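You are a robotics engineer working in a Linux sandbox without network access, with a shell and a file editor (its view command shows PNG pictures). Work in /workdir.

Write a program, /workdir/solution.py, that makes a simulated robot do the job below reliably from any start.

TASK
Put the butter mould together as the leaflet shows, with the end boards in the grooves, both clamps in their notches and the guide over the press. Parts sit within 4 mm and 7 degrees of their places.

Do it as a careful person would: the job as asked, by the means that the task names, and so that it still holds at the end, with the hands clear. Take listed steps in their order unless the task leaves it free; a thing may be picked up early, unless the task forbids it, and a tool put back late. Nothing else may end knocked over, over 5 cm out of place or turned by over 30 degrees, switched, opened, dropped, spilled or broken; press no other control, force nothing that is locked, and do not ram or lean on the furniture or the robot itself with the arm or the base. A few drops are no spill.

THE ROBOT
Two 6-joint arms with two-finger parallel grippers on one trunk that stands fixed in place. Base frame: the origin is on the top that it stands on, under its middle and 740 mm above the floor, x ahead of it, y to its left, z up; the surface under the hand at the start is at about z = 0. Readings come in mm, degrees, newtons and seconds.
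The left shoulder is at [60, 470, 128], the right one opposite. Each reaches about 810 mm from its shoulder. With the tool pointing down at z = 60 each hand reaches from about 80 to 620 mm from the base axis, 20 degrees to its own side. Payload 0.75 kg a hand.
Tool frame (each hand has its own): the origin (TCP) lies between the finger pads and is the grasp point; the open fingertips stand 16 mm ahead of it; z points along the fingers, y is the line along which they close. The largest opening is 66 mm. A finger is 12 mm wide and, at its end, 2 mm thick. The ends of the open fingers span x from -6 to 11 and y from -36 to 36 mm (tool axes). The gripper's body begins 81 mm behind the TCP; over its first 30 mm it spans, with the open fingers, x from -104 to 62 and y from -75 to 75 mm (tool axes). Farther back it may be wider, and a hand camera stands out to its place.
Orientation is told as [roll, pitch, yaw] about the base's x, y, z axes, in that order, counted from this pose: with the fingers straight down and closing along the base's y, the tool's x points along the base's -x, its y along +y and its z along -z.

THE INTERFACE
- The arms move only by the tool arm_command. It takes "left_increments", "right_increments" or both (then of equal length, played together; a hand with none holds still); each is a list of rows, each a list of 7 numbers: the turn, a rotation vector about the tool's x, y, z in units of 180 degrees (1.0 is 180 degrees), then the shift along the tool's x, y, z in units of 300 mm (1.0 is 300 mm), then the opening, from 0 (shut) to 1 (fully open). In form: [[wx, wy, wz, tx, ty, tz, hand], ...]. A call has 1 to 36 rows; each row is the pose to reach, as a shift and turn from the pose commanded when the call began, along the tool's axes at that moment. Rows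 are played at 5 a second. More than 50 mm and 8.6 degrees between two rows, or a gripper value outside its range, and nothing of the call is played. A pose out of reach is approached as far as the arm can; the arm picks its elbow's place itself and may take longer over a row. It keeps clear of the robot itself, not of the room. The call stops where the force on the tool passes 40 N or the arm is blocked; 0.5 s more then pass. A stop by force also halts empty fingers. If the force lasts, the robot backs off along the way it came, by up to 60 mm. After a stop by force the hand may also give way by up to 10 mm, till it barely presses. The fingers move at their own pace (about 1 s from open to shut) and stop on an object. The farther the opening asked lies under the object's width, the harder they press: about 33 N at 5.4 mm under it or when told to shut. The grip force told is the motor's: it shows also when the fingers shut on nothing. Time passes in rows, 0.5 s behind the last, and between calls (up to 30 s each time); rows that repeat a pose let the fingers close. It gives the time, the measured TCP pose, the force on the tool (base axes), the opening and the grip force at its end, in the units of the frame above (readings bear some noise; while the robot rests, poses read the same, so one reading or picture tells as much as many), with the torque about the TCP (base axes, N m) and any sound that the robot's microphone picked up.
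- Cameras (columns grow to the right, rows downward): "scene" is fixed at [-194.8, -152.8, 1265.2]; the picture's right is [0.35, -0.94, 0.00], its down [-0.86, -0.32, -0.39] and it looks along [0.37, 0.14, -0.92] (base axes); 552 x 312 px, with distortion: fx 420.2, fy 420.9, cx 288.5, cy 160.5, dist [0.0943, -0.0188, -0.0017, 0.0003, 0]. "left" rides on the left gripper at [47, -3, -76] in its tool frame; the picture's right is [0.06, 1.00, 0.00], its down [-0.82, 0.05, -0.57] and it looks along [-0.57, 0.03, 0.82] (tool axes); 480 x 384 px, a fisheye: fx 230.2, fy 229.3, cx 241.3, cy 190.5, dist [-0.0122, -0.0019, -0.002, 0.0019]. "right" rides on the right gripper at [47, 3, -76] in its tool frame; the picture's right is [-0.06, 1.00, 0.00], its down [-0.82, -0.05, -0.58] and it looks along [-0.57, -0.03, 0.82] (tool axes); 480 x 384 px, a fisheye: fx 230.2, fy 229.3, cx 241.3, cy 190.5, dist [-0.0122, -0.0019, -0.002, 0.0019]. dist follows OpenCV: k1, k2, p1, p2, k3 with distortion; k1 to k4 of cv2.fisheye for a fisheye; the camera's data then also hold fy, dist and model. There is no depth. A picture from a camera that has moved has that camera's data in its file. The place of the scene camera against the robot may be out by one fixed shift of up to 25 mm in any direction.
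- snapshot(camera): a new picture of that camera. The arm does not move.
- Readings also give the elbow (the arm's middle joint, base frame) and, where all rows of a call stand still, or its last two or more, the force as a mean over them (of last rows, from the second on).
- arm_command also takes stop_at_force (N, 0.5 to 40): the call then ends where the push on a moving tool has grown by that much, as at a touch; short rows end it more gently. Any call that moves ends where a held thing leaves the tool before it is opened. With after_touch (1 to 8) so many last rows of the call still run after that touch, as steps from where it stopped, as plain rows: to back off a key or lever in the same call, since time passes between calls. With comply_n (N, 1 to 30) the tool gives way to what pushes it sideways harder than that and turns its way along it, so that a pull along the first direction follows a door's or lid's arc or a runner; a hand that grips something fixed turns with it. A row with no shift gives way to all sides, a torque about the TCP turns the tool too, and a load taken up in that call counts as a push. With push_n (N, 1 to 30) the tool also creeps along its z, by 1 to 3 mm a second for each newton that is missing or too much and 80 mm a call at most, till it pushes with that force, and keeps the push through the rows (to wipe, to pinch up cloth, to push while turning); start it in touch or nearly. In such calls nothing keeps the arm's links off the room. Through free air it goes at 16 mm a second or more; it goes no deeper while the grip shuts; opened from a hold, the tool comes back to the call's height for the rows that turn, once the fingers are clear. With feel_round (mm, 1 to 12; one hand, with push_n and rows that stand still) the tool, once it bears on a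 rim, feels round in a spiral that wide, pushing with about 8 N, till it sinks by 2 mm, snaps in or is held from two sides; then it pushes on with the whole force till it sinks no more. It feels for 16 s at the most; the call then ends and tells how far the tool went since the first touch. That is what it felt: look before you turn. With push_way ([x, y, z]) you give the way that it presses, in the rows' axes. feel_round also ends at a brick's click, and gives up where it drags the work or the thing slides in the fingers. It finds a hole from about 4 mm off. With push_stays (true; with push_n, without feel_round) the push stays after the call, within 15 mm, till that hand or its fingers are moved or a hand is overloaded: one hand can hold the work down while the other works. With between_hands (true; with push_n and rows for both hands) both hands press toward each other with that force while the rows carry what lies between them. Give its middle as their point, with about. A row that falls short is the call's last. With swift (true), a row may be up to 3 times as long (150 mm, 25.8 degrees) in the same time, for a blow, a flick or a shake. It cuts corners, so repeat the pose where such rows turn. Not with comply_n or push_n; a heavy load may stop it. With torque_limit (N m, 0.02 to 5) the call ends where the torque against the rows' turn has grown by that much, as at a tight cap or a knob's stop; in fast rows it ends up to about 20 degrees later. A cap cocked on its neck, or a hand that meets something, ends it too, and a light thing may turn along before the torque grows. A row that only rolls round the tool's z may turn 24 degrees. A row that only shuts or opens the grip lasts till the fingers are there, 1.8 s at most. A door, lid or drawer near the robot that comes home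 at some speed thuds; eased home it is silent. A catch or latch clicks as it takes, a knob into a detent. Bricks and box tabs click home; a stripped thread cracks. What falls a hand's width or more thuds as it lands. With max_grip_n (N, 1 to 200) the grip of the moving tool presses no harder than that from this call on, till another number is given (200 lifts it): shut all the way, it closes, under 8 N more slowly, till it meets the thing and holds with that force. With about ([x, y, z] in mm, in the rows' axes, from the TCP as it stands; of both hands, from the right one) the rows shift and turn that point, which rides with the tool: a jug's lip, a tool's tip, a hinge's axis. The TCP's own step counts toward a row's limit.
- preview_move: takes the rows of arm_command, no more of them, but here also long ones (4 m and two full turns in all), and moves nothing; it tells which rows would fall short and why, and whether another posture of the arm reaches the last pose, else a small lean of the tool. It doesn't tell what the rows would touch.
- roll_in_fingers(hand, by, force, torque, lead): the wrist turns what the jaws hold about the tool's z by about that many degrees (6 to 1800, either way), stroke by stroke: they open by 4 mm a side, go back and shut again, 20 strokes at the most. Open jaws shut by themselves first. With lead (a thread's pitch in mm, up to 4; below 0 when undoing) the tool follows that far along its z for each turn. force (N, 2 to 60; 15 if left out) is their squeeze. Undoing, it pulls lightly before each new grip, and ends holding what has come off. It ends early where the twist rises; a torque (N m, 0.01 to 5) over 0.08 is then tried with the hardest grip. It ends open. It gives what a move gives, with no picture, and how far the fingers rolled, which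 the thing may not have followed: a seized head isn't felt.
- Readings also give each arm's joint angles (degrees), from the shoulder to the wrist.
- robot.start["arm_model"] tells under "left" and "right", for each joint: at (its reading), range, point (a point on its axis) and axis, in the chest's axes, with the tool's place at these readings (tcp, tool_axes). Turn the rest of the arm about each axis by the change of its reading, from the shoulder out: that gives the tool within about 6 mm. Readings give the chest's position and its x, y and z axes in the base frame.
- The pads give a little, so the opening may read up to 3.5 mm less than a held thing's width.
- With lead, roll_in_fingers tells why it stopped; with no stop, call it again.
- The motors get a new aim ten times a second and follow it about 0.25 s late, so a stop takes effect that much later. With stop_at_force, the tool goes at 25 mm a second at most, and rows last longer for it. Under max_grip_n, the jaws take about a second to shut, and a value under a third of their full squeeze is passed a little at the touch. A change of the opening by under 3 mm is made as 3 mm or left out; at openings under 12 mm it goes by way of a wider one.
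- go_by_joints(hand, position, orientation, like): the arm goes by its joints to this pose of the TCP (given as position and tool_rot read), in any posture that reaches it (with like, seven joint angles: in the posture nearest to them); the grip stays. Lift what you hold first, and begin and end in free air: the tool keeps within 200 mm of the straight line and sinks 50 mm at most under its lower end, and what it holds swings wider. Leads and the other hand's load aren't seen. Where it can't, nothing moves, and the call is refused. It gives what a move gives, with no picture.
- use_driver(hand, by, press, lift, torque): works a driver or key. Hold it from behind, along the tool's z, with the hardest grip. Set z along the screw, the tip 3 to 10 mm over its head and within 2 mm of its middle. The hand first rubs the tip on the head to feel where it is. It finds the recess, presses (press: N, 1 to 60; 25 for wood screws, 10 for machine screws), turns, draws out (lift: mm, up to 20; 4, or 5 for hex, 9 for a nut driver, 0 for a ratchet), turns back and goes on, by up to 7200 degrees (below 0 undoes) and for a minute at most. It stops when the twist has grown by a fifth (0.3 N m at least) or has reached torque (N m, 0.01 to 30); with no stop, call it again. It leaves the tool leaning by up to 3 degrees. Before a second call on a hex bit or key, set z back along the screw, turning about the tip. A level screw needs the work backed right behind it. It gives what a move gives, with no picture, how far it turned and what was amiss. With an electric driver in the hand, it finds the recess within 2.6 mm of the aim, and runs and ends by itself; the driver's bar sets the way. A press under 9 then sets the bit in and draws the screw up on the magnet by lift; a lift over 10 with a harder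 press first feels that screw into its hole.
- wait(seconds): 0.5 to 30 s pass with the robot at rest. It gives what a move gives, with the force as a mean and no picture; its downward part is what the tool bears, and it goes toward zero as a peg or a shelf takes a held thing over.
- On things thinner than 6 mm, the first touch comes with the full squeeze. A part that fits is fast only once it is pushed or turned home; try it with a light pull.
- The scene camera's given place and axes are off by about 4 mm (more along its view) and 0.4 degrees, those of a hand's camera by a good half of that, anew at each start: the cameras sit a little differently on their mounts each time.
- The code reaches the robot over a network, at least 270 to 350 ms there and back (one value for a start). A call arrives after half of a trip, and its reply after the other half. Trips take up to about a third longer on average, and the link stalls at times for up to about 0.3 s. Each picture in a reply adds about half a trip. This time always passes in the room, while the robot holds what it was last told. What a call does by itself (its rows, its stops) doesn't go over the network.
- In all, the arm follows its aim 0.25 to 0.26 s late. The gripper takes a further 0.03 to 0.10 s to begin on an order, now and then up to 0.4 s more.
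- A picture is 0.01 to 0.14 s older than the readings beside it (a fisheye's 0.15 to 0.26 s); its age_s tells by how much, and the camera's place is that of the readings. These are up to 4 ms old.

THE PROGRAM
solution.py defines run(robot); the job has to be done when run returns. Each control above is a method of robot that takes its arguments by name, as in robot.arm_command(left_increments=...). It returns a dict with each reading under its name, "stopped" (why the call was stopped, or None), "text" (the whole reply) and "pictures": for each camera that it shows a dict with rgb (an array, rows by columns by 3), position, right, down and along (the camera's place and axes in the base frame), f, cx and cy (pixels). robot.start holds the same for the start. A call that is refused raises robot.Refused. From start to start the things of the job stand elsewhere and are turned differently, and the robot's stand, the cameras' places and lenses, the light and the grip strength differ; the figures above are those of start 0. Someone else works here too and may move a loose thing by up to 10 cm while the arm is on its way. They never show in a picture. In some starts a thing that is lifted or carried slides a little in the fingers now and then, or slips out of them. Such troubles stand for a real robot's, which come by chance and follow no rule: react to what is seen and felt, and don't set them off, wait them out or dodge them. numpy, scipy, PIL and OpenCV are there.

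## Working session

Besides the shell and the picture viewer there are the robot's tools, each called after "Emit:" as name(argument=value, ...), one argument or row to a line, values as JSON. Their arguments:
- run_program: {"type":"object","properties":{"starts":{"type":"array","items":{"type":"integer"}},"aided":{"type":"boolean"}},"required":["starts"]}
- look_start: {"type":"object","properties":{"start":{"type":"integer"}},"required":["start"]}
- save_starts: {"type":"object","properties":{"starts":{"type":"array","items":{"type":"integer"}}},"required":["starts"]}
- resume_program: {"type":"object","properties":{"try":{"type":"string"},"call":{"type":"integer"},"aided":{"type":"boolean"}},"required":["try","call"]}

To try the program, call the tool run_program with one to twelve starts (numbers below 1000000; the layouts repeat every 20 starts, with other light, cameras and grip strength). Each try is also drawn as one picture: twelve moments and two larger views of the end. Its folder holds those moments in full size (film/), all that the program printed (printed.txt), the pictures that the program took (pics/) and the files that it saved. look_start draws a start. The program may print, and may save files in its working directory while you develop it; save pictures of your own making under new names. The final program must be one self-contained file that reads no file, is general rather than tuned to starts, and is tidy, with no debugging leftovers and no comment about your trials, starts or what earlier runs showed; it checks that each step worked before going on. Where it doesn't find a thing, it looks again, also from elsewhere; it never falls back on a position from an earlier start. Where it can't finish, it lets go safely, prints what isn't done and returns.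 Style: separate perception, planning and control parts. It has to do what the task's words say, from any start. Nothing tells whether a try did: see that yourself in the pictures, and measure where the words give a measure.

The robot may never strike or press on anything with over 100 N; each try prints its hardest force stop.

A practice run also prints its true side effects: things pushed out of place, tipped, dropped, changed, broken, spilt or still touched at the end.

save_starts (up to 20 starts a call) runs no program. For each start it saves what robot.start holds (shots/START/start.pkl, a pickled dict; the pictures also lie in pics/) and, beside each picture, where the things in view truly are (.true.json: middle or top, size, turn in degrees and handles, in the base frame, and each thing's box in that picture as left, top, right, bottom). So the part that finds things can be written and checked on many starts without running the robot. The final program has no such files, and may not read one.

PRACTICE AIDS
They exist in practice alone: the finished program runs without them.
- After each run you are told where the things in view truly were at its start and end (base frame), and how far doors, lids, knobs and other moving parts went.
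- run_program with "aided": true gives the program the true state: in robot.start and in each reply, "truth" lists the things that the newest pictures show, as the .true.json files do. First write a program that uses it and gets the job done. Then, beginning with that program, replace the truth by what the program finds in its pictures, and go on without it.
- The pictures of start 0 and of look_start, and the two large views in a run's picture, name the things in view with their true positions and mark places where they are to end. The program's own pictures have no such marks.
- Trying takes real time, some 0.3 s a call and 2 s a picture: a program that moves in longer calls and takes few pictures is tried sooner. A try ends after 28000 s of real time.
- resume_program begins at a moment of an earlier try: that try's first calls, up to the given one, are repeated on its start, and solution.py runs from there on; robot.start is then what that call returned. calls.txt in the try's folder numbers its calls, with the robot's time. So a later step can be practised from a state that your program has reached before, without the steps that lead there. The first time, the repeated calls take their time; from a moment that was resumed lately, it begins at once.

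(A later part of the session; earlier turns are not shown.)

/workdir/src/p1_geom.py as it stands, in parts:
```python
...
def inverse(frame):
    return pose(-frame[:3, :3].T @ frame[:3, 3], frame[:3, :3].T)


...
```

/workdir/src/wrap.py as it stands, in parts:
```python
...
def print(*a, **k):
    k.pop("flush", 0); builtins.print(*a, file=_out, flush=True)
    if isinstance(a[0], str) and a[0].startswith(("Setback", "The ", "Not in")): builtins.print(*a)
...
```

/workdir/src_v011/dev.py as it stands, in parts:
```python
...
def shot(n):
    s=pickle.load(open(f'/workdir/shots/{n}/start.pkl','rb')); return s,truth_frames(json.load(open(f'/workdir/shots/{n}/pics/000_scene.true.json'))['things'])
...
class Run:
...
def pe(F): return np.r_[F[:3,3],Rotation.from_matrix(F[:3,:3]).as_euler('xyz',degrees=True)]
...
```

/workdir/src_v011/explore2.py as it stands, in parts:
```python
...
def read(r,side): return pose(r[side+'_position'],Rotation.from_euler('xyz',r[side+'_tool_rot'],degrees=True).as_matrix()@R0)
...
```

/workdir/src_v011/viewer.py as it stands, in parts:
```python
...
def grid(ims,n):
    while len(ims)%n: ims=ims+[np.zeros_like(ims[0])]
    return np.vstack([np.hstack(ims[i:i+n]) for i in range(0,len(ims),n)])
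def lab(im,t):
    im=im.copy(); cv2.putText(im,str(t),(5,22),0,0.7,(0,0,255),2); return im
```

```bash
cd /workdir && cat src/p9*.py src/wrap.py src/dev.py
```

```text
# ======================================================================================
# Planning: the job, step by step
# ======================================================================================

class Job:
    SETBACKS = 12                                  # after so many the program gives up

    def __init__(self, robot):
        self.hands = Hands(robot)
        self.belief, self.eyes, self.arms = self.hands.belief, self.hands.eyes, self.hands.arms

    def missing(self):
        return [seat for seat in SEATS if seat not in self.eyes.seated]

    def run(self):
        for _ in range(self.SETBACKS):
            try:
                self.free_hands()
                self.assemble()
                break
            except Trouble as trouble:
                print("Setback:", trouble)
        try:
            self.free_hands()
            for arm in self.arms.values():
                self.hands.park(arm)
        except Trouble as trouble:
            print("The hands can't be cleared:", trouble)
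        print("Not in place: " + ", ".join(self.missing()) if self.missing() else "The mould is put together.")

    def assemble(self):
        self.survey()
        if self.eyes.seated:
            self.review(self.eyes.seated)
        else:
            self.settle_base()
        while self.missing():
            self.fit_part(kind_of(self.missing()[0]))
        self.review(SEATS)

    def free_hands(self):
        """After a setback: stand down what is still held, and lift the open fingers clear."""
        for arm in self.arms.values():
            name = self.hands.held_by(arm)
            if name and name != "base":
                arm.set_opening(0.0)
                if arm.width < HANDLING[kind_of(name)].width - 6.0:
                    self.eyes.lose(name)
                else:
                    self.hands.put_down(arm)
            if arm.opening < FULL_OPENING or self.hands.held_by(arm):
                self.hands.let_go(arm)

    def survey(self):
        """Find the mat and whatever else the scene camera shows."""
        camera = self.hands.overview()
        if "mat" in self.belief.bodies:
            self.eyes.follow_mat(camera)
        elif not self.eyes.find_mat(camera):
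            raise Trouble("the mat can't be found")
        for name in NAMES:
            if name not in self.belief.bodies:
                self.eyes.find(camera, name)

    def locate(self, name):
        if name not in self.belief.bodies:
            self.hands.find_again(name)

    def settle_base(self):
        """See with both hands that the base stands firmly on the mat and in reach; if not, move it there."""
        belief, hands = self.belief, self.hands
        self.locate("base")
        for side in ("right", "left", None, None, None, None, None):
            arms = [self.arms[side]] if side else None
            seen = hands.inspect(belief["base"].middle + (30, 0, 0), 270.0, "base", arms=arms)
            if seen is not None and not seen.get("base"):
                hands.find_again("base")
            elif side != "right":
                if workable(belief, self.arms, belief["base"].frame, SEATS, (0, -18, 18)):
                    return
                self.move_base()
        raise Trouble("the base can't be brought to a good place")

    def move_base(self):
        """Bring the base to a workable place, or first take a part out of its way."""
        if plan_base_move(self.belief, self.arms):
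            self.hands.shift_base(*self.hands.approach("base", lambda: plan_base_move(self.belief, self.arms)))
            return
        clearing = plan_clearing(self.belief, self.arms)
        if clearing is None:
            raise Trouble("there is no room to move the base")
        self.set_aside(*clearing)

    def set_aside(self, name, keep_clear=()):
        """Stand a part on a free place of the mat."""
        belief, hands = self.belief, self.hands
        if lean(belief[name].frame) > 45:
            giving, offer, taking = hands.approach(name, lambda: plan_handover(belief, self.arms.values(), name))
            hands.lift(name, giving)
            hands.hand_over(name, giving, offer, taking)
        else:
            taking, _, _ = hands.approach(name, lambda: plan_grasp(belief, self.arms.values(), name, [(None, belief[name].frame)]))
            hands.lift(name, taking)
        hands.put_down(taking.arm, keep_clear)

    def fit_part(self, kind):
        """Take a part of this kind and put it into a free seat."""
        belief, hands, seated = self.belief, self.hands, self.eyes.seated
        names = [name for name in NAMES if kind_of(name) == kind and name not in seated.values()]
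        for name in names:
            self.locate(name)
        seats = [seat for seat in self.missing() if kind_of(seat) == kind]

        def plan(part):
            goals = [(seat, seat_frame(belief, seat, seated)) for seat in seats]
            return plan_grasp(belief, self.arms.values(), part, goals) if lean(belief[part].frame) < 45 else None

        name = next((name for name in names if plan(name)), None)
        if name is None:
            self.set_aside(names[0])
            return
        grasp, seat, half = hands.approach(name, lambda: plan(name))
        hands.lift(name, grasp)

        def place():
            return seat_frame(belief, seat, seated) @ half

        Insertion(hands, grasp.arm, place).run()
        hands.let_go(grasp.arm, HANDLING[kind].release)
        self.eyes.seat(name, seat, place())
        grasp.arm.move(grasp.arm.raised(grasp.arm.tool, 15.0))
        self.review([seat] + [other for other in seated if kind == "end" and kind_of(other) == "side"], grasp.arm)

    def views_of_mould(self, arm=None):
        """Pictures that show the mould: from where an arm is, then from over its middle and from beyond its ends."""
        hands = self.hands
        if arm and self.eyes.shows_mould(hands.look(arm, "base")):
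            yield hands.camera
        for along in (0.0, 110.0, -110.0):
            verdict = hands.inspect(apply(self.belief["base"].frame, (along, 0, 70)), 175.0, "base")
            if verdict is not None and self.eyes.shows_mould(verdict):
                yield hands.camera
            elif verdict is not None:
                hands.find_again("base")

    def review(self, seats, arm=None):
        """See that the parts sit right in these seats; put right the first one that doesn't."""
        doubtful = {seat: [] for seat in seats}
        for camera in self.views_of_mould(arm):
            for seat, sightings in list(doubtful.items()):
                sightings += filter(None, [self.eyes.examine(camera, seat)])
                if sightings:
                    merits, share = sum(merits for merits, _ in sightings), max(share for _, share in sightings)
                    if share > Eyes.PRESENT and merits[0] > merits[1:].max() + Eyes.SURPRISE:
                        del doubtful[seat]
            if not doubtful:
                return
        for seat in (seat for seat in SEATS if len(doubtful.get(seat, ())) >= 2):
            merits, share = sum(merits for merits, _ in doubtful[seat]), max(share for _, share in doubtful[seat])
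            if share < Eyes.PRESENT or merits.max() > merits[0] + Eyes.SURPRISE:
                self.put_right(seat, ways_to_sit(kind_of(seat))[merits.argmax()] if share > Eyes.PRESENT else None)
                raise Trouble(f"the part in the seat {seat} didn't sit right")

    def put_right(self, seat, way):
        """Stand up a side that leans; otherwise take off what came after the part, so that it is fitted anew."""
        belief, seated = self.belief, self.eyes.seated
        name = seated[seat]
        if way is not None:
            belief.attach(name, belief["base"].frame @ SEATS[seat] @ way, "base", spread(1.0, 1.5))
            if lean(way) > 12:
                upright = seat_frame(belief, seat, seated)
                self.hands.straighten(name, plan_straightening(self.arms.values(), upright), upright)
                return
        while seat in seated:
            _, part = seated.popitem()
            if part != name:
                self.set_aside(part)
        if way is None:
            self.eyes.lose(name)


def run(robot):
    Job(robot).run()


# ---- development wrapper
import pickle, time, traceback
_run = run
_KIND = {'butter mould base':'base','long mould side':'side','mould end board':'end','mould clamp':'clamp','butter press':'press','press guide':'guide','butter mould board':'mat'}
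class _Log:
    def __init__(s, robot): s.r = robot; s.start = robot.start; s.log = [("start", {}, robot.start)]; s.Refused = robot.Refused; s.t = 0
    def __getattr__(s, k):
        def f(**kw):
            r = getattr(s.r, k)(**kw); s.log.append((k, kw, r)); s.t = r.get("time", s.t)
            if r.get("stopped") or "out of reach" in r.get("text", ""): print("   TEXT", r["text"][:400].replace("\n", " | "))
            return r
        return f
def _things(r):
    t = r.get('truth') or []
    return t['things'] if isinstance(t, dict) else t
def _truth(L, B, name):
    c = [t for t in _things(L.log[-1][2]) if _KIND.get(t['name']) == kind_of(name)]
    mat = [t for t in _things(L.start) if _KIND.get(t['name']) == 'mat']
    if not c or not mat or name not in B.bodies: return ''
    G = shift(*mat[0]['centre'][:2]) @ turn('z', wrap(mat[0]['yaw'] + 90, 180)) @ inverse(shift(*B['mat'].frame[:2, 3]) @ turn('z', heading(B['mat'].frame)))
    p = apply(G @ B[name].frame, (0, 0, B[name].shape.high[2] / 2)); t = min(c, key=lambda t: np.linalg.norm(t['centre'] - p))
    return f"{p - t['centre']} {lean(B[name].frame):.1f}/{t['tilt']}"
def _trace(L):
    np.set_printoptions(precision=1, suppress=True, linewidth=200)
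    look, follow, opening = Hands.look, Arm.follow, Arm.set_opening
    def tlook(self, arm, wanted=None):
        B = self.belief; before = inverse(B['mat'].frame) @ arm.tool; self.eyes.last.clear(); pre = (B.save(), set(self.eyes.firm), dict(self.eyes.seated), wanted, dict(self.eyes.last_told)); t0 = time.process_time()
        v = look(self, arm, wanted); L.views.append((len(L.log) - 1, B.save(), arm.width, pre)); h = ""
        for n in (wanted, self.held_by(arm)):
            if n: h += f" |{n} <{self.eyes.last.get(n)}> {_truth(L, B, n)}"
        if arm.side in B.held:
            g = inverse(self.carried(arm)); h += f" hold {g[:3,3]} {Rotation.from_matrix((g@inverse(DOWN))[:3,:3]).as_euler('xyz',degrees=True)}"
        print(f"  #{len(L.log)-1} v{len(L.views)-1} t{L.t:.0f} {arm.side[0]} {time.process_time()-t0:.1f}s d{twist_between(before,inverse(B['mat'].frame)@arm.tool)[:3]}", " ".join(k.upper().replace(" ","") for k, x in v.items() if not x), h, flush=True)
        return v
    def tfollow(self, path, touching=False):
        follow(self, path, touching); t = twist_between(self.mount.tool(path[-1]), self.tool); r = L.log[-1][2]
        print(f"    #{len(L.log)-1} {self.side[0]} n{len(path)}{'T' if touching else ''} at{self.tool[:3,3]} miss{t[:3]}{np.degrees(t[3:])} F{np.array(r[self.side+'_wrist_force'])} w{self.width}", flush=True)
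    def topen(self, o):
        opening(self, o); print(f"    #{len(L.log)-1} opening {o:.0f} -> {self.width} f{L.log[-1][2][self.side+'_gripper_force']} at{self.tool[:3,3]}")
    Hands.look, Arm.follow, Arm.set_opening = tlook, tfollow, topen
    examine = Eyes.examine
    def texamine(self, camera, seat):
        r = examine(self, camera, seat); n = self.seated[seat]
        print(f"{n}: examined {self.last[n]} margin {r[0][0] - r[0][1:].max() if r else 0:.0f}"); return r
    Eyes.examine = texamine
    for cls, names in ((Job, "fit_part move_base set_aside put_right"), (Hands, "find_again shift_base straighten take put_down hand_over"), (Insertion, "pass_gate sink descend line_up")):
        for name in names.split():
            if hasattr(cls, name):
                def make(name, f, cls):
                    def g(self, *a, **k):
                        if cls is not Insertion: print("==", name, [x for x in a if isinstance(x, str)], flush=True)
                        r = f(self, *a, **k)
                        if cls is Insertion: o = self.offsets(); print("   --", name, a[:1], a[1][:2, 3] if len(a) > 1 else "", r, "off", o.mean(0), "ends", o[:2].mean(0), o[2:].mean(0), flush=True)
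                        return r
                    return g
                setattr(cls, name, make(name, getattr(cls, name), cls))
import builtins, sys
_out = open("trace.txt", "w") if "/workdir/src" not in sys.path else sys.stdout
def print(*a, **k):
    k.pop("flush", 0); builtins.print(*a, file=_out, flush=True)
    if isinstance(a[0], str) and a[0].startswith(("Setback", "The ", "Not in")): builtins.print(*a)
def run(robot):
    L = _Log(robot); L.views = []; _trace(L)
    try:
        _run(L)
    except Exception:
        traceback.print_exc(file=sys.stdout); print(traceback.format_exc())
    finally:
        if type(robot).__name__ != "Replay": pickle.dump((L.log, L.views), open("log.pkl", "wb"))
import sys,time,pickle,json,glob; sys.path.insert(0,'/workdir/src')
from viewer import grid,lab,pics
for _f in sorted(glob.glob('/workdir/src/p[0-9]_*.py')): exec(compile(open(_f).read(),_f,'exec'))
np.set_printoptions(linewidth=220,suppress=True,precision=2)
KIND={'butter mould base':'base','long mould side':'side','mould end board':'end','mould clamp':'clamp','butter press':'press','press guide':'guide','butter mould board':'mat'}
def truth_frames(things):
    out={}; n={}
    for t in sorted(things,key=lambda t:abs(t['centre'][1])):
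        k=KIND.get(t['name'])
        if not k: continue
        n[k]=n.get(k,0)+1; name=k+(' %d'%n[k] if k in('side','end','clamp') else '')
        yaw=t['yaw']+(90 if k in('end','clamp','guide','mat') else 0)
        F=shift(*t['centre'])@turn('z',yaw)
        if t['tilt']>45: F=F@turn('x',t['tilt'])
        out[name]=F@shift(z=-(11.5 if k=='mat' else SHAPES[k].high[2]/2))
    return out
def shot(n):
    s=pickle.load(open(f'/workdir/shots/{n}/start.pkl','rb')); return s,truth_frames(json.load(open(f'/workdir/shots/{n}/pics/000_scene.true.json'))['things'])
def overlay(cam,bodies,S=2,rgb=None,held=None):
    im=cv2.resize(np.ascontiguousarray(np.clip(cam.rgb if rgb is None else rgb,0,255)[...,::-1].astype(np.uint8)),None,fx=S,fy=S,interpolation=cv2.INTER_CUBIC)
    m=cv2.resize(cam.usable,None,fx=S,fy=S,interpolation=cv2.INTER_NEAREST); im[m==0]=im[m==0]*.75+[30,0,30]
    for b in bodies:
        o=Outline(cam,b,bodies,held=b.name==held)
        if o.count:
            o.search(cam,3)
            for p,m in zip(o.pixels,o.match()): cv2.circle(im,(int((p[0]+.5)*S),int((p[1]+.5)*S)),1,(255,0,0) if m>.5 else (0,0,255),-1)
    return im
class Run:
        s.log,s.views=pickle.load(open(f'/workdir/runs/{path}/log.pkl','rb')); s.start=s.log[0][2]
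        class R: start=s.start
        s.job=Job(R); s.B=s.job.belief; s.E=s.job.eyes
    def cam(s,v):
        i,saved,w=s.views[v][:3]; s.B.restore(saved); (name,p),=s.log[i][2]['pictures'].items()
        c=Camera(name,p); j=i
        while s.log[j][0]=='snapshot': j-=1
        c.told=read_pose(s.log[j][2],name); keep=s.B.save(); s.job.eyes.prepare(c,w); s.B.restore(keep); s.B.aim(c); return c
    def things(s,i):
        while 'truth' not in s.log[i][2]: i-=1
        t=s.log[i][2]['truth']; return t['things'] if isinstance(t,dict) else t
    def show(s,vs,out='/workdir/view/a.png',n=2,S=2,crop=(40,0,440,310)):
        ims=[]
        for v in vs:
            c=s.cam(v); im=overlay(c,s.B.others(),S,held=s.B.held.get(c.name,[0])[0])[crop[1]*S:crop[3]*S,crop[0]*S:crop[2]*S][::-1,::-1]; ims.append(lab(im,v))
        cv2.imwrite(out,grid(ims,n))
def pe(F): return np.r_[F[:3,3],Rotation.from_matrix(F[:3,:3]).as_euler('xyz',degrees=True)]
def sd(B,n): return np.sqrt(np.diag(B.doubt)[B.rows[n]])*[1,1,1,57.3,57.3,57.3]
```

```bash
cd /workdir && for s in 73 74 76; do echo "#### $s"; grep -n -E "^==|Setback|TEXT|^The|^Not" runs/014_start$s/trace.txt | tr '\n' ';' | cut -c1-1800; echo; done; cat src/t_find.py; ls runs/014_start73 runs/014_start73/pics | head -30
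```

```text
#### 73
8:== move_base [];11:== shift_base [];12:== take ['base'];26:== fit_part ['side'];29:== take ['side 1'];63:== fit_part ['side'];66:== take ['side 2'];99:== fit_part ['end'];103:== take ['end 1'];146:== fit_part ['end'];150:== take ['end 2'];188:== fit_part ['clamp'];191:== take ['clamp 1'];241:== fit_part ['clamp'];242:== set_aside ['clamp 2'];245:== find_again ['clamp 2'];251:Setback: there is no way to take the clamp 2;263:== fit_part ['clamp'];264:== set_aside ['clamp 2'];268:== take ['clamp 2'];275:== put_down [];285:== fit_part ['clamp'];286:== set_aside ['clamp 2'];289:== take ['clamp 2'];296:== put_down [];306:== fit_part ['clamp'];309:== take ['clamp 2'];354:== fit_part ['press'];358:== take ['press'];400:== fit_part ['guide'];403:== take ['guide'];460:The mould is put together.;

#### 74
8:== move_base [];12:== shift_base [];13:== take ['base'];29:== fit_part ['side'];33:== take ['side 1'];66:== fit_part ['side'];69:== take ['side 2'];104:== fit_part ['end'];108:== take ['end 1'];147:== fit_part ['end'];150:== take ['end 2'];187:== fit_part ['clamp'];188:== find_again ['clamp 1'];190:== find_again ['clamp 2'];193:== find_again ['clamp 1'];199:== take ['clamp 1'];254:== fit_part ['clamp'];255:== set_aside ['clamp 2'];256:Setback: there is no way to take the clamp 2;274:== fit_part ['clamp'];275:== set_aside ['clamp 2'];276:Setback: there is no way to take the clamp 2;294:== fit_part ['clamp'];297:== find_again ['clamp 2'];303:== take ['clamp 2'];354:== fit_part ['press'];358:== find_again ['press'];361:== take ['press'];411:== fit_part ['guide'];415:== take ['guide'];477:The mould is put together.;

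#### 76
8:== move_base [];11:== shift_base [];12:== take ['base'];27:== fit_part ['side'];30:== take ['side 1'];63:== fit_part ['side'];66:== take ['side 2'];99:== fit_part ['end'];103:== take ['end 1'];141:== fit_part ['end'];144:== take ['end 2'];187:== fit_part ['clamp'];188:== find_again ['clamp 2'];195:== find_again ['clamp 1'];196:Setback: there is no way to take the clamp 1;204:== fit_part ['clamp'];210:== take ['clamp 2'];258:== fit_part ['clamp'];259:== set_aside ['clamp 1'];263:== take ['clamp 1'];274:== hand_over ['clamp 1'];291:== put_down [];301:== fit_part ['clamp'];304:== take ['clamp 1'];353:== fit_part ['press'];356:== take ['press'];399:== fit_part ['guide'];402:== take ['guide'];466:The mould is put together.;

exec(open('src/dev.py').read())
def read(r,side): return pose(r[side+'_position'],Rotation.from_euler('xyz',r[side+'_tool_rot'],degrees=True).as_matrix())@DOWN
def report(B,T):
    out=''; M=B['mat'].frame@inverse(T['mat'])
    for k in NAMES[1:]:
        if k in('side 1','side 2','end 1','end 2'): continue
        if k not in B.bodies: out+=f' {k[0]}:--'; continue
        b=B[k]; t=min((M@T[j] for j in T if kind_of(j)==b.kind),key=lambda f:np.linalg.norm(apply(f,b.shape.middle)-b.middle))
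        out+=' %s:%.0f/%.0f%s'%(k[0],np.linalg.norm(apply(t,b.shape.middle)-b.middle),wrap(heading(t)-heading(b.frame),180),'L' if abs(lean(t)-lean(b.frame))>45 else '')
    return 'mat%s %.1f'%((B['mat'].frame-T['mat'])[:2,3].round(),heading(B['mat'].frame)-heading(T['mat']))+out
ims=[]
for n in [int(a) for a in sys.argv[1:]] or range(20):
    s,T=shot(n); t0=time.time()
    cams={k:Camera(k,p) for k,p in s['pictures'].items()}
    B=Belief({'scene':FixedMount(),**{k:HandMount(k,inverse(read(s,k))@cams[k].told) for k in SIDES}}); E=Eyes(None,B)
    if not E.find_mat(cams['scene']): print(n,'NO MAT'); continue
    for k in('base','press','guide','clamp 1','clamp 2'): E.find(cams['scene'],k)
    r=report(B,T); t1=time.time(); V=''
    for k in SIDES:
        E.prepare(cams[k],66); v=E.track(cams[k]); V+=' '+k[0]+':'+','.join(j[0] if x else j[0].upper() for j,x in v.items())
    print(n,r,'|',report(B,T),V,'%.0f+%.0fs'%(t1-t0,time.time()-t1),flush=True)
    if len(sys.argv)>1:
        for k in cams: B.aim(cams[k])
        ims+=[cv2.resize(overlay(cams[k],B.others()),(640,512) if k!='scene' else (905,512),interpolation=cv2.INTER_AREA)[:,-772 if k=='scene' else 0:][:,:640] for k in('scene','left','right')]
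if ims: cv2.imwrite('view/a.png',grid(ims,3))
runs/014_start73:
calls.txt
film
film.png
log.pkl
pics
printed.txt
solution.py
trace.txt

runs/014_start73/pics:
000_left.json
000_left.png
000_right.json
000_right.png
000_scene.json
000_scene.png
004_scene.json
004_scene.png
007_right.json
007_right.png
011_left.json
011_left.png
015_left.json
015_left.png
017_left.json
017_left.png
034_left.json
034_left.png
037_left.json
```

```bash
cd /workdir && export OMP_NUM_THREADS=1; sed -n '241,310p' runs/014_start73/trace.txt | cut -c1-200 | grep -v examined; cat > src/t_sc.py <<'E'
exec(open('src/dev.py').read())
ims=[]
for path in sys.argv[1:]:
    R=Run(path)
    for i,(k,kw,r) in enumerate(R.log):
        if k=='snapshot' and kw['camera']=='scene':
            p=r['pictures']['scene']; im=cv2.resize(np.ascontiguousarray(p['rgb'][...,::-1])[50:270,80:480],None,fx=2,fy=2,interpolation=cv2.INTER_CUBIC); ims.append(lab(im,f'{path} {i}')); break
cv2.imwrite('view/a.png',grid(ims,2))
E
python3 src/t_sc.py 014_start73 014_start74 014_start76 014_start72
```

```text
== fit_part ['clamp']
== set_aside ['clamp 2']
    #194 l n23 at[187.2 291.1  80.1] miss[ 3.2 -3.9  3.5][-0.6 -0.3 -0.2] F[ 1.3 -0.6  4.2] w66.0
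  #195 v56 t466 l 0.5s d[0.  0.3 0.3] CLAMP2  |clamp 2 <-45:0.08 -45:0.10 -28:0.07> 
== find_again ['clamp 2']
    #196 l n17 at[318.6 450.1 233.1] miss[-1.4  0.1 -4.9][-1.   1.   0.2] F[-6.4  0.  -4.5] w66.0
    #198 l n12 at[203.4 309.1 238.5] miss[1.4 1.  5.8][-0.7 -1.5  0.2] F[ 4.9 -4.3  3.3] w66.0
  #199 v57 t478 l 0.4s d[ 0.5 -0.3  0.7] CLAMP2 
    #200 l n16 at[133.4  59.2 207.5] miss[-3.3 -1.3 -6.2][ 0.8 -0.7  0.3] F[-0.4  9.  -3.5] w66.0
  #201 v58 t483 l 0.6s d[ 0.1 -0.2 -1. ]  
Setback: there is no way to take the clamp 2
    #202 l n21 at[317.9 450.  241.1] miss[-2.1 -0.   3.1][-1.3 -0.3 -0.1] F[ 6.5 -0.2  4. ] w66.0
    #204 l n22 at[177.8   7.6 175.3] miss[-3.4 -2.  -4.7][ 0.9 -1.  -0.3] F[-3.   8.5 -1.7] w66.0
  #205 v59 t500 l 1.2s d[-0.5  0.1  0.1]   |base <25:0.87 25:0.87> 
    #206 l n11 at[130.8 106.8 181.9] miss[-0.2 -1.2  1.8][-0.2 -0.3  0.3] F[ 2.5 -9.9  1.8] w66.0
  #207 v60 t506 l 1.4s d[ 0.1 -0.  -0.2]   |base <25:0.86 23:0.86> 
== fit_part ['clamp']
== set_aside ['clamp 2']
    #208 l n19 at[318.5 450.7 238.3] miss[-1.5  0.7  0.3][-1.3 -0.2 -0. ] F[ 7.4 -0.4  2.4] w66.0
    #209 r n15 at[ 211.2 -325.8   85.9] miss[ 0.4  1.1 -0.9][-0.2  0.2  0.2] F[1.1 0.3 3.6] w66.0
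  #210 v61 t518 r 0.2s d[-0.9 -0.1  0.3]   |clamp 2 <11:1.00 10:1.00> 
== take ['clamp 2']
    #211 r n3 at[ 211.2 -325.3   64.8] miss[-0.3  1.1 -0.1][-0.1 -0.3  0.3] F[-0.1  1.   4.2] w54.1
  #212 v62 t521 r 0.2s d[-0.1  0.1  0. ]   |clamp 2 <13:1.00 10:1.00> 
    #213 r n4 at[ 212.1 -325.6   46.5] miss[0.5 0.7 1.4][-0.1 -0.2  0.2] F[1.8 0.2 5.2] w54.1
    #214 opening 0 -> 12.9 f23.1 at[ 211.6 -325.7   45.2]
    #215 r n6 at[ 209.6 -327.    78.1] miss[-1.9 -1.3  0.9][ 0.3 -0.   0.2] F[-0.7  1.7 -6.6] w12.9
  #216 v63 t528 r 0.2s d[ 0.1  0.2 -0.1]   |clamp 2 <5:0.95 4:0.95>  hold [-4.8 -0.1 45.6] [  -0.    18.  -179.9]
== put_down []
    #217 r n26 at[ 257.2 -203.9   95.5] miss[ 1.4  1.  -3. ][-0.2  0.1  0. ] F[0.7 1.4 4.2] w12.9
  #218 v64 t536 r 0.3s d[ 0.4 -0.2  0. ]   |clamp 2 <7:0.95 5:0.95>  hold [-4.6 -0.1 45.7] [ -0.1  17.9 180. ]
    #219 r n6 at[ 256.3 -204.    75.2] miss[0.7 0.9 0.6][-0.3  0.  -0.2] F[2.2 1.5 3.9] w12.9
  #220 v65 t539 r 0.2s d[ 0.4  0.1 -0.3]   |clamp 2 <8:0.96 5:0.97>  hold [-4.7 -0.2 45.7] [ -0.1  18.  179.9]
    #221 r n3 at[ 255.8 -204.6   63.3] miss[ 0.1  0.2 -0.4][-0.2  0.1 -0. ] F[0.4 0.5 3.3] w12.9
    #222 r n5T at[ 255.9 -204.5   55.8] miss[0.2 0.3 2.2][0.2 0.1 0.2] F[ 3.6  0.9 13.9] w12.9
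    #224 opening 24 -> 24.1 f0.0 at[ 255.9 -204.6   56. ]
    #225 r n7 at[ 253.5 -207.6  103.8] miss[-2.3 -3.  -0.3][-0.  -0.1  0.3] F[ 0.5  0.9 -5.1] w24.1
  #226 v66 t550 r 0.4s d[-0.1  0.2  0.1]   |clamp 2 <13:1.00 11:1.00> 
== fit_part ['clamp']
== set_aside ['clamp 2']
    #227 r n5 at[ 254.3 -202.4  101.3] miss[1.6 2.1 3.2][ 0.5 -0.4 -0.2] F[ 4.1  5.8 -0.2] w66.0
  #228 v67 t553 r 0.4s d[ 0.4 -0.2  0.1]   |clamp 2 <13:1.00 11:1.00> 
== take ['clamp 2']
    #229 r n4 at[ 253.1 -204.8   73.9] miss[ 0.4 -0.4 -2.4][-0.1  0.1 -0.3] F[0.9 0.7 4.6] w54.1
  #230 v68 t556 r 0.3s d[-0.2  0.1 -0.4]   |clamp 2 <13:1.00 10:1.00> 
    #231 r n3 at[ 252.8 -203.9   54.6] miss[-0.1  0.6 -0.9][-0.4 -0.   0.1] F[0.5 1.6 3.9] w54.1
    #232 opening 0 -> 12.9 f22.6 at[ 251.5 -203.6   53.5]
    #233 r n6 at[ 249.7 -205.3   86. ] miss[-1.8 -1.6  0.5][0.2 0.  0.3] F[ 1.   2.  -4.8] w12.9
  #234 v69 t564 r 0.3s d[-0.2 -0.1  0.2]   |clamp 2 <6:0.96 5:0.95>  hold [ 0.  -0.2 43.4] [  -0.4    6.1 -179.8]
== put_down []
    #235 r n3 at[ 251.  -206.    95.6] miss[ 0.1 -1.4 -0.8][-0.1  0.1 -0.1] F[-0.2 -0.6 -6.6] w12.9
  #236 v70 t566 r 0.9s d[-0.1 -0.3  0.5] SIDE1  |clamp 2 <5:0.94 3:0.96>  hold [ 0.1 -0.2 43.1] [  -0.4    5.9 -179.8]
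    #237 r n6 at[ 252.9 -203.4   71.6] miss[ 2.   1.2 -0.5][-0.   0.1 -0.3] F[1.  0.6 4.8] w12.9
  #238 v71 t570 r 0.3s d[ 0.   0.  -0.6]   |clamp 2 <9:0.97 6:0.97>  hold [ 0.1 -0.2 43.2] [  -0.5    6.  -179.8]
    #239 r n3 at[ 251.3 -203.3   61.9] miss[0.4 1.2 0.7][ 0.1 -0.1  0.3] F[2.  0.7 3.9] w12.9
    #240 r n6T at[ 251.6 -203.6   53.4] miss[0.8 1.  2.2][0.2 0.1 0.1] F[ 1.1 -0.2 11.8] w12.9
    #242 opening 24 -> 24.1 f0.1 at[ 251.3 -204.    53.6]
    #243 r n7 at[ 249.3 -205.6  101.4] miss[-2.  -1.6 -0.2][0.1 0.2 0.2] F[ 0.9  1.5 -4.7] w24.1
  #244 v72 t581 r 0.3s d[0.1 0.3 0.1]   |clamp 2 <14:1.00 11:1.00> 
== fit_part ['clamp']
    #245 r n12 at[ 250.5 -202.1   98.1] miss[2.2 1.8 0.3][ 0.2 -0.3 -0.5] F[0.1 1.  4.4] w65.3
  #246 v73 t585 r 0.3s d[ 0.2 -0.1  0.1]   |clamp 2 <13:1.00 11:1.00> 
== take ['clamp 2']
    #247 r n3 at[ 248.2 -203.7   76.3] miss[-0.5  0.2 -0.2][-0.  -0.1 -0.1] F[0.1 0.9 3.1] w53.5
```

View /workdir/view/a.png

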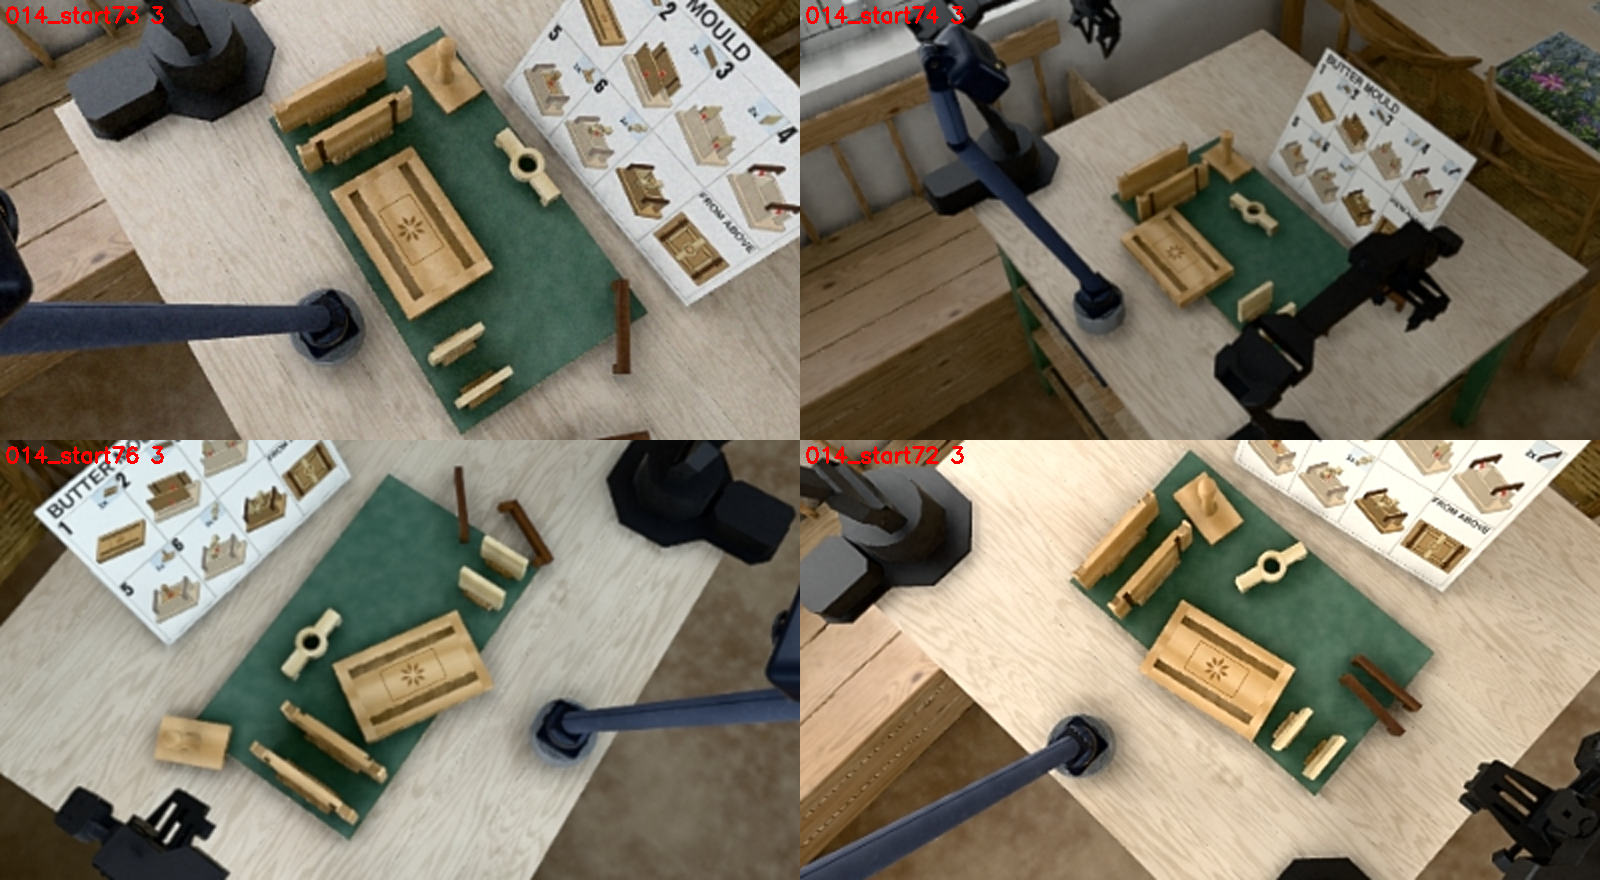

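```bash
cd /workdir && export OMP_NUM_THREADS=1; sed -n '187,200p;254,257p;294,303p;354,362p' runs/014_start74/trace.txt | cut -c1-170 | grep -v examined; echo; sed -n '187,210p' runs/014_start76/trace.txt | cut -c1-170 | grep -v examined; cat > src/t_cl.py <<'E'
exec(open('src/dev.py').read())
for path in sys.argv[1:]:
    R=Run(path); last={}
    _,T=shot(int(path.split('start')[1])%20); print(path,'truth in mat',[ (pe(inverse(T['mat'])@T[k])).round(0) for k in('clamp 1','clamp 2')])
    for v,(i,saved,w,pre) in enumerate(R.views):
        fr=saved[0]
        for k in('clamp 1','clamp 2'):
            if k in fr and k not in [h[0] for h in saved[2].values()]:
                p=pe(inverse(fr['mat'])@fr[k])
                if k not in last or np.abs(p-last[k]).max()>8: print('  v',v,k,p.round(0)); last[k]=p
E
python3 src/t_cl.py 014_start73 014_start74 014_start76
```

```text
== fit_part ['clamp']
== find_again ['clamp 1']
    #154 r n27 at[ 319.8 -450.2  241.2] miss[-0.2 -0.2  3.2][ 1.1 -1.   0.1] F[5.8 1.8 2.2] w65.9
== find_again ['clamp 2']
    #157 r n22 at[251.6 -82.4  96.8] miss[-2.   0.7 -2.2][-0.9 -0.3 -0. ] F[1.4 0.7 3.1] w65.9
  #158 v43 t388 r 0.9s d[ 0.1 -0.4 -0.8] CLAMP1  |clamp 1 <-3:0.42 -6:0.38 -9:0.33> 
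== find_again ['clamp 1']
    #159 r n22 at[ 319.2 -448.9  239.6] miss[-0.8  1.1  1.6][ 0.9 -0.5  0.1] F[5.8 0.5 2.6] w65.9
    #161 r n16 at[ 230.7 -125.4  234.3] miss[-1.4  0.6 -4.5][-1.1 -0.5  0.2] F[-2.1 -4.7 -1.5] w65.9
  #162 v44 t402 r 0.6s d[-0.8 -0.1  1.1]  
    #163 r n12 at[ 372.9 -277.1   92.7] miss[ 2.1 -0.4  1.1][ 0.4  0.2 -0.4] F[1.7 0.4 3.2] w65.9
  #164 v45 t409 r 0.3s d[ 0.8 -0.5 -0.8]   |clamp 1 <5:0.99 6:0.99> 
== take ['clamp 1']
    #165 r n4 at[ 367.7 -275.    79.2] miss[0.2 2.  3.2][ 0.4 -0.1  0.3] F[ 6.3  4.2 -1.1] w54.0
== fit_part ['clamp']
== set_aside ['clamp 2']
Setback: there is no way to take the clamp 2
    #207 l n18 at[318.7 450.8 240.4] miss[-1.3  0.8  2.4][-1.2 -0.3  0.1] F[ 2.6 -0.9  0. ] w65.9
== fit_part ['clamp']
    #227 r n22 at[256.7 -89.7 100.7] miss[0.2 0.4 1.7][-0.2 -0.2 -0.1] F[0.2 0.8 3.6] w65.5
  #228 v64 t593 r 0.8s d[ 1.1  0.2 -0.7] CLAMP2  |clamp 2 <-11:0.09 -12:0.19 -9:0.36> 
== find_again ['clamp 2']
    #230 r n28 at[ 318.6 -449.5  239.3] miss[-1.4  0.5  1.3][ 1.  -0.8  0.1] F[6.  0.9 0.8] w65.5
    #232 r n16 at[ 234.  -132.2  233.5] miss[-1.9 -0.1 -5.4][-1.3 -0.2  0.1] F[-2.2 -5.9 -2.5] w65.5
  #233 v65 t614 r 0.5s d[0.5 0.5 0.8]  
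    #234 r n17 at[ 472.9 -297.5   93.4] miss[2.5 1.5 0.8][ 0.6  0.1 -0.1] F[0.8 0.3 3.7] w65.5
  #235 v66 t622 r 0.2s d[ 0.8  0.  -0.7]   |clamp 2 <8:0.99 7:0.99> 
== take ['clamp 2']
== fit_part ['press']
    #277 r n32 at[ 316.3 -448.   241.5] miss[-3.7  2.   3.5][ 1.3 -1.1 -0.2] F[6.9 1.6 3.5] w65.9
    #278 l n18 at[443.1 168.5 155.1] miss[-3.  -4.6 -5.8][ 0.9  0.4 -0.1] F[-7.7  5.8 -1.5] w65.9
  #279 v77 t720 l 0.5s d[1.5 1.6 0.1] PRESS  |press <-58:0.03 -40:0.19 -45:0.21> 
== find_again ['press']
    #280 l n7 at[382.1 172.4 162.5] miss[ 0.6 -1.4  2. ][-0.1 -0.3 -0.5] F[ 9.  -7.5  1.6] w65.9
  #281 v78 t725 l 0.5s d[-1.  -0.2  0.1]   |press <13:0.96 11:0.95> 
== take ['press']
    #282 l n4 at[384.2 174.4 138.9] miss[1.9 0.5 0.4][-0.  -0.1  0.3] F[ 0.9 -0.6  3.8] w65.9

== fit_part ['clamp']
== find_again ['clamp 2']
    #152 r n25 at[ 319.8 -450.1  238.5] miss[-0.2 -0.1  0.5][ 1.3 -0.6 -0.5] F[7.4 0.  1.3] w66.0
    #154 l n18 at[217.4  87.2 203.2] miss[-0.7  1.  -5.6][ 1.1 -0.5 -0.1] F[-2.7  8.1 -2.6] w66.0
  #155 v44 t352 l 2.1s d[-0.8 -0.3  0.1] CLAMP1 
    #156 l n18 at[319.8 449.1 243.4] miss[-0.2 -0.9  5.4][-1.4 -1.   0.3] F[ 8.1 -0.3  3.6] w66.0
    #157 r n17 at[ 213.8 -275.5   87.9] miss[-2.4  1.1 -0.6][-0.3 -0.3  0.5] F[0.8 1.  4.2] w66.0
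  #158 v45 t365 r 0.5s d[0.5 0.2 0.2] CLAMP1 CLAMP2  |clamp 1 <-31:0.17 -29:0.28 -17:0.54> 
== find_again ['clamp 1']
Setback: there is no way to take the clamp 1
    #159 r n17 at[ 318.4 -452.6  234.4] miss[-1.6 -2.6 -3.6][0.8 0.9 0.1] F[-5.1 -0.1 -5.1] w66.0
    #161 l n21 at[268.1   5.4 174.5] miss[-2.1 -1.6 -6.2][ 1.6 -0.5 -0.3] F[-4.9 10.6 -3.1] w66.0
  #162 v46 t379 l 1.1s d[ 0.2 -0.1 -0. ] CLAMP1  |base <25:0.86 22:0.86> 
== fit_part ['clamp']
    #163 l n21 at[319.1 450.  238.5] miss[-0.9 -0.   0.5][-1.2 -1.2  0.3] F[ 6.8 -1.8  2.3] w66.0
    #164 r n18 at[ 337.8 -254.5   96.5] miss[-0.4  5.2  5.1][ 0.1 -0.4  0.7] F[0.6 0.7 4.5] w66.0
  #165 v47 t393 r 0.2s d[ 0.2 -0.9  0.3]   |clamp 2 <-10:0.82 1:0.99> 
    #166 r n29 at[ 336.3 -248.3   97.8] miss[ 1.   0.8 -1.4][-0.3 -0.2 -0.1] F[0.8 0.8 4. ] w66.0
  #167 v48 t401 r 1.1s d[ 0.5 -0.6 -0.7] CLAMP1  |clamp 2 <12:1.00 10:1.00> 
== take ['clamp 2']
014_start73 truth in mat [array([ 107., -264.,    6.,    0.,    0.,   56.]), array([  -8., -371.,   -0.,    0.,    0.,  158.])]
  v 0 clamp 1 [ 106. -265.    9.    0.   -3.   54.]
  v 0 clamp 2 [-24. 271.  18.  89.  -1. -10.]
  v 54 clamp 1 [-13. -94.  72.   0.   1.  28.]
  v 59 clamp 2 [ -11. -371.   -0.    0.   -0.  158.]
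  v 66 clamp 2 [  30. -249.   10.   -0.   -0. -180.]
  v 82 clamp 2 [ -88.   40.   72.   -0.   -0. -152.]
014_start74 truth in mat [array([  27., -261.,    6.,    0.,    0., -149.]), array([ 126., -284.,    6.,    0.,    0.,  -80.])]
  v 43 clamp 1 [-85. -65.  11.   0.   0.  11.]
  v 43 clamp 2 [-83. -78.  11.   0.   0.  23.]
  v 45 clamp 1 [  29. -260.    6.   -1.   -4.   31.]
  v 55 clamp 1 [-100.  -77.   72.   -0.    0.   -1.]
  v 66 clamp 2 [ 129. -282.    6.   -6.   -3.  100.]
  v 76 clamp 2 [-97.  76.  72.   0.   0. 178.]
014_start76 truth in mat [array([  16., -284.,    6.,    0.,    0.,  -51.]), array([-107., -321.,   22.,  115.,    0.,  153.])]
  v 0 clamp 1 [ -98. -303.    2.  -10.    9.  157.]
  v 20 clamp 1 [ -95. -306.  -10.  -12.   15.  162.]
  v 45 clamp 2 [  22. -301.   -5.   -0.   -4.  130.]
  v 46 clamp 1 [ -91. -286.   15.   90.   -2.  -27.]
  v 47 clamp 2 [  13. -284.    6.    1.   -5.  129.]
  v 58 clamp 2 [-126.  -65.   72.   -0.    0.  111.]
  v 70 clamp 1 [-69. 109.  10.   1.  -0. 180.]
  v 71 clamp 1 [ -70.  109.   11.    0.   -0. -180.]
  v 72 clamp 1 [-70. 109.  11.   0.  -0. 180.]
  v 81 clamp 1 [ 19. -10.  72.   0.   0. 111.]
```

```bash
cd /workdir && export OMP_NUM_THREADS=1; grep -n -B6 -A14 "TEXT" runs/014_start72/trace.txt | cut -c1-260 | grep -v examined | head -40; cat src/viewer.py; for r in runs/01[0-4]_*; do echo -n "$(basename $r):$(ls $r/pics | grep -c 'scene.png') "; done
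```

```text
312-  #252 v69 t597 l 0.4s d[-0.  -0.1 -0.4]   |press <11:0.93 9:0.93> 
313-    #253 l n7 at[423.3 132.6 104.7] miss[0.4 0.5 1.5][-0.  -0.1  0.2] F[ 1.2 -0.9  3.9] w66.0
314-    #254 l n1 at[423.4 132.5 103.1] miss[ 0.5  0.4 -0.1][-0.  -0.1  0.2] F[ 1.  -0.2  3.7] w66.0
315-    #255 opening 0 -> 26.8 f24.1 at[423.5 132.5 101. ]
316-    #256 l n6 at[422.6 133.7 127.4] miss[-1.   1.1 -5.6][ 0.4  0.3 -0. ] F[ 1.7 -1.  -6.2] w26.8
317-  #257 v70 t607 l 0.6s d[ 0.  -0.1  0.2]   |press <7:0.88 8:0.89>  hold [ 3.4  1.  89.7] [  -0.1  -12.  -164.9]
318:   TEXT time: 611.2 | left_position: [413.4, 110.9, 224.4] | left_tool_rot: [0.8, -10.3, -83.7] | left_wrist_force: [0.1, -0.1, -0.3] | left_moment: [0.08, 0.11, -0.06] | left_grip_width: 0.0 | left_gripper_force: 18.9 | left_joint angles: [43.0, 24.3, 0.0
319-Setback: the left arm was stopped: stopped in row 10 (left hand): the held thing left the tool; the commanded pose is now the measured one
320-    #259 opening 0 -> 0.0 f19.1 at[410.8 116.3 226.9]
321-    #261 opening 11 -> 11.0 f0.0 at[411.1 116.2 226.6]
322-    #262 l n7 at[411.7 116.3 271.5] miss[ 0.6  0.1 -3.1][0.4 0.2 0.2] F[-8.6  7.6 -6.4] w11.0
323-    #263 l n22 at[321.4 451.  240. ] miss[1.4 1.  2. ][-0.7 -0.7 -0.3] F[ 7.1 -0.9  3.8] w65.6
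324-    #265 r n20 at[234.9 -46.3 173.5] miss[-0.2 -0.  -6.6][-1.4 -0.2  0.2] F[-3.6 -9.6 -3.4] w66.0
325-  #266 v71 t632 r 1.0s d[0.4 1.2 0.1]   |base <12:0.91 11:0.90> 
332-    #267 r n20 at[ 320.4 -448.1  241.2] miss[0.4 1.9 3.2][ 0.7 -1.1 -0.3] F[6.9 1.3 2.6] w66.0
import cv2, numpy as np, pickle
def fish_proj(P,c):
    r=np.hypot(P[...,0],P[...,1])+1e-12; th=np.arctan2(r,P[...,2]); k=c['dist']
    d=th*(1+k[0]*th**2+k[1]*th**4+k[2]*th**6+k[3]*th**8)
    return np.stack([c['cx']+c['f']*d*P[...,0]/r,c['cy']+c['fy']*d*P[...,1]/r],-1)
def virt(c,px,f=600,W=700,H=520,flip=True,img=None):
    """pinhole view aimed at pixel px"""
    x=(px[0]-c['cx'])/c['f']; y=(px[1]-c['cy'])/c['fy']; th=np.hypot(x,y)+1e-9
    z=np.array([np.sin(th)*x/th,np.sin(th)*y/th,np.cos(th)])
    xa=np.array([1.,0,0]); xa-=z*(xa@z); xa/=np.linalg.norm(xa); ya=np.cross(z,xa)
    if flip: xa=-xa; ya=-ya
    u,v=np.meshgrid(np.arange(W)-W/2,np.arange(H)-H/2)
    P=u[...,None]*xa+v[...,None]*ya+f*z
    m=fish_proj(P,c).astype(np.float32)
    return cv2.remap(c['rgb'][...,::-1].copy() if img is None else img,m[...,0],m[...,1],cv2.INTER_CUBIC)
def pics(path):
    L=pickle.load(open(path,'rb')); out=[]; last=None
    for r in L:
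        if r is None: continue
        if 'left_position' in r: last=r
        for k,p in r['pictures'].items():
            p=dict(p); p['name']=k; p['read']=last; out.append(p)
    return out
def grid(ims,n):
    while len(ims)%n: ims=ims+[np.zeros_like(ims[0])]
    return np.vstack([np.hstack(ims[i:i+n]) for i in range(0,len(ims),n)])
def lab(im,t):
    im=im.copy(); cv2.putText(im,str(t),(5,22),0,0.7,(0,0,255),2); return im
010_start21:3 010_start30:26 010_start31:2 010_start35:13 010_start36:2 010_start39:2 011_start41:2 011_start43:2 011_start55:2 011_start59:2 012_start60:2 012_start62:5 012_start65:2 012_start66:3 012_start67:2 012_start68:2 013_start62:4 013_start65:2 013_start66:3 013_start69:2 014_start70:5 014_start71:2 014_start72:3 014_start73:4 014_start74:8 014_start76:4 014_start77:2 014_start78:2 
```

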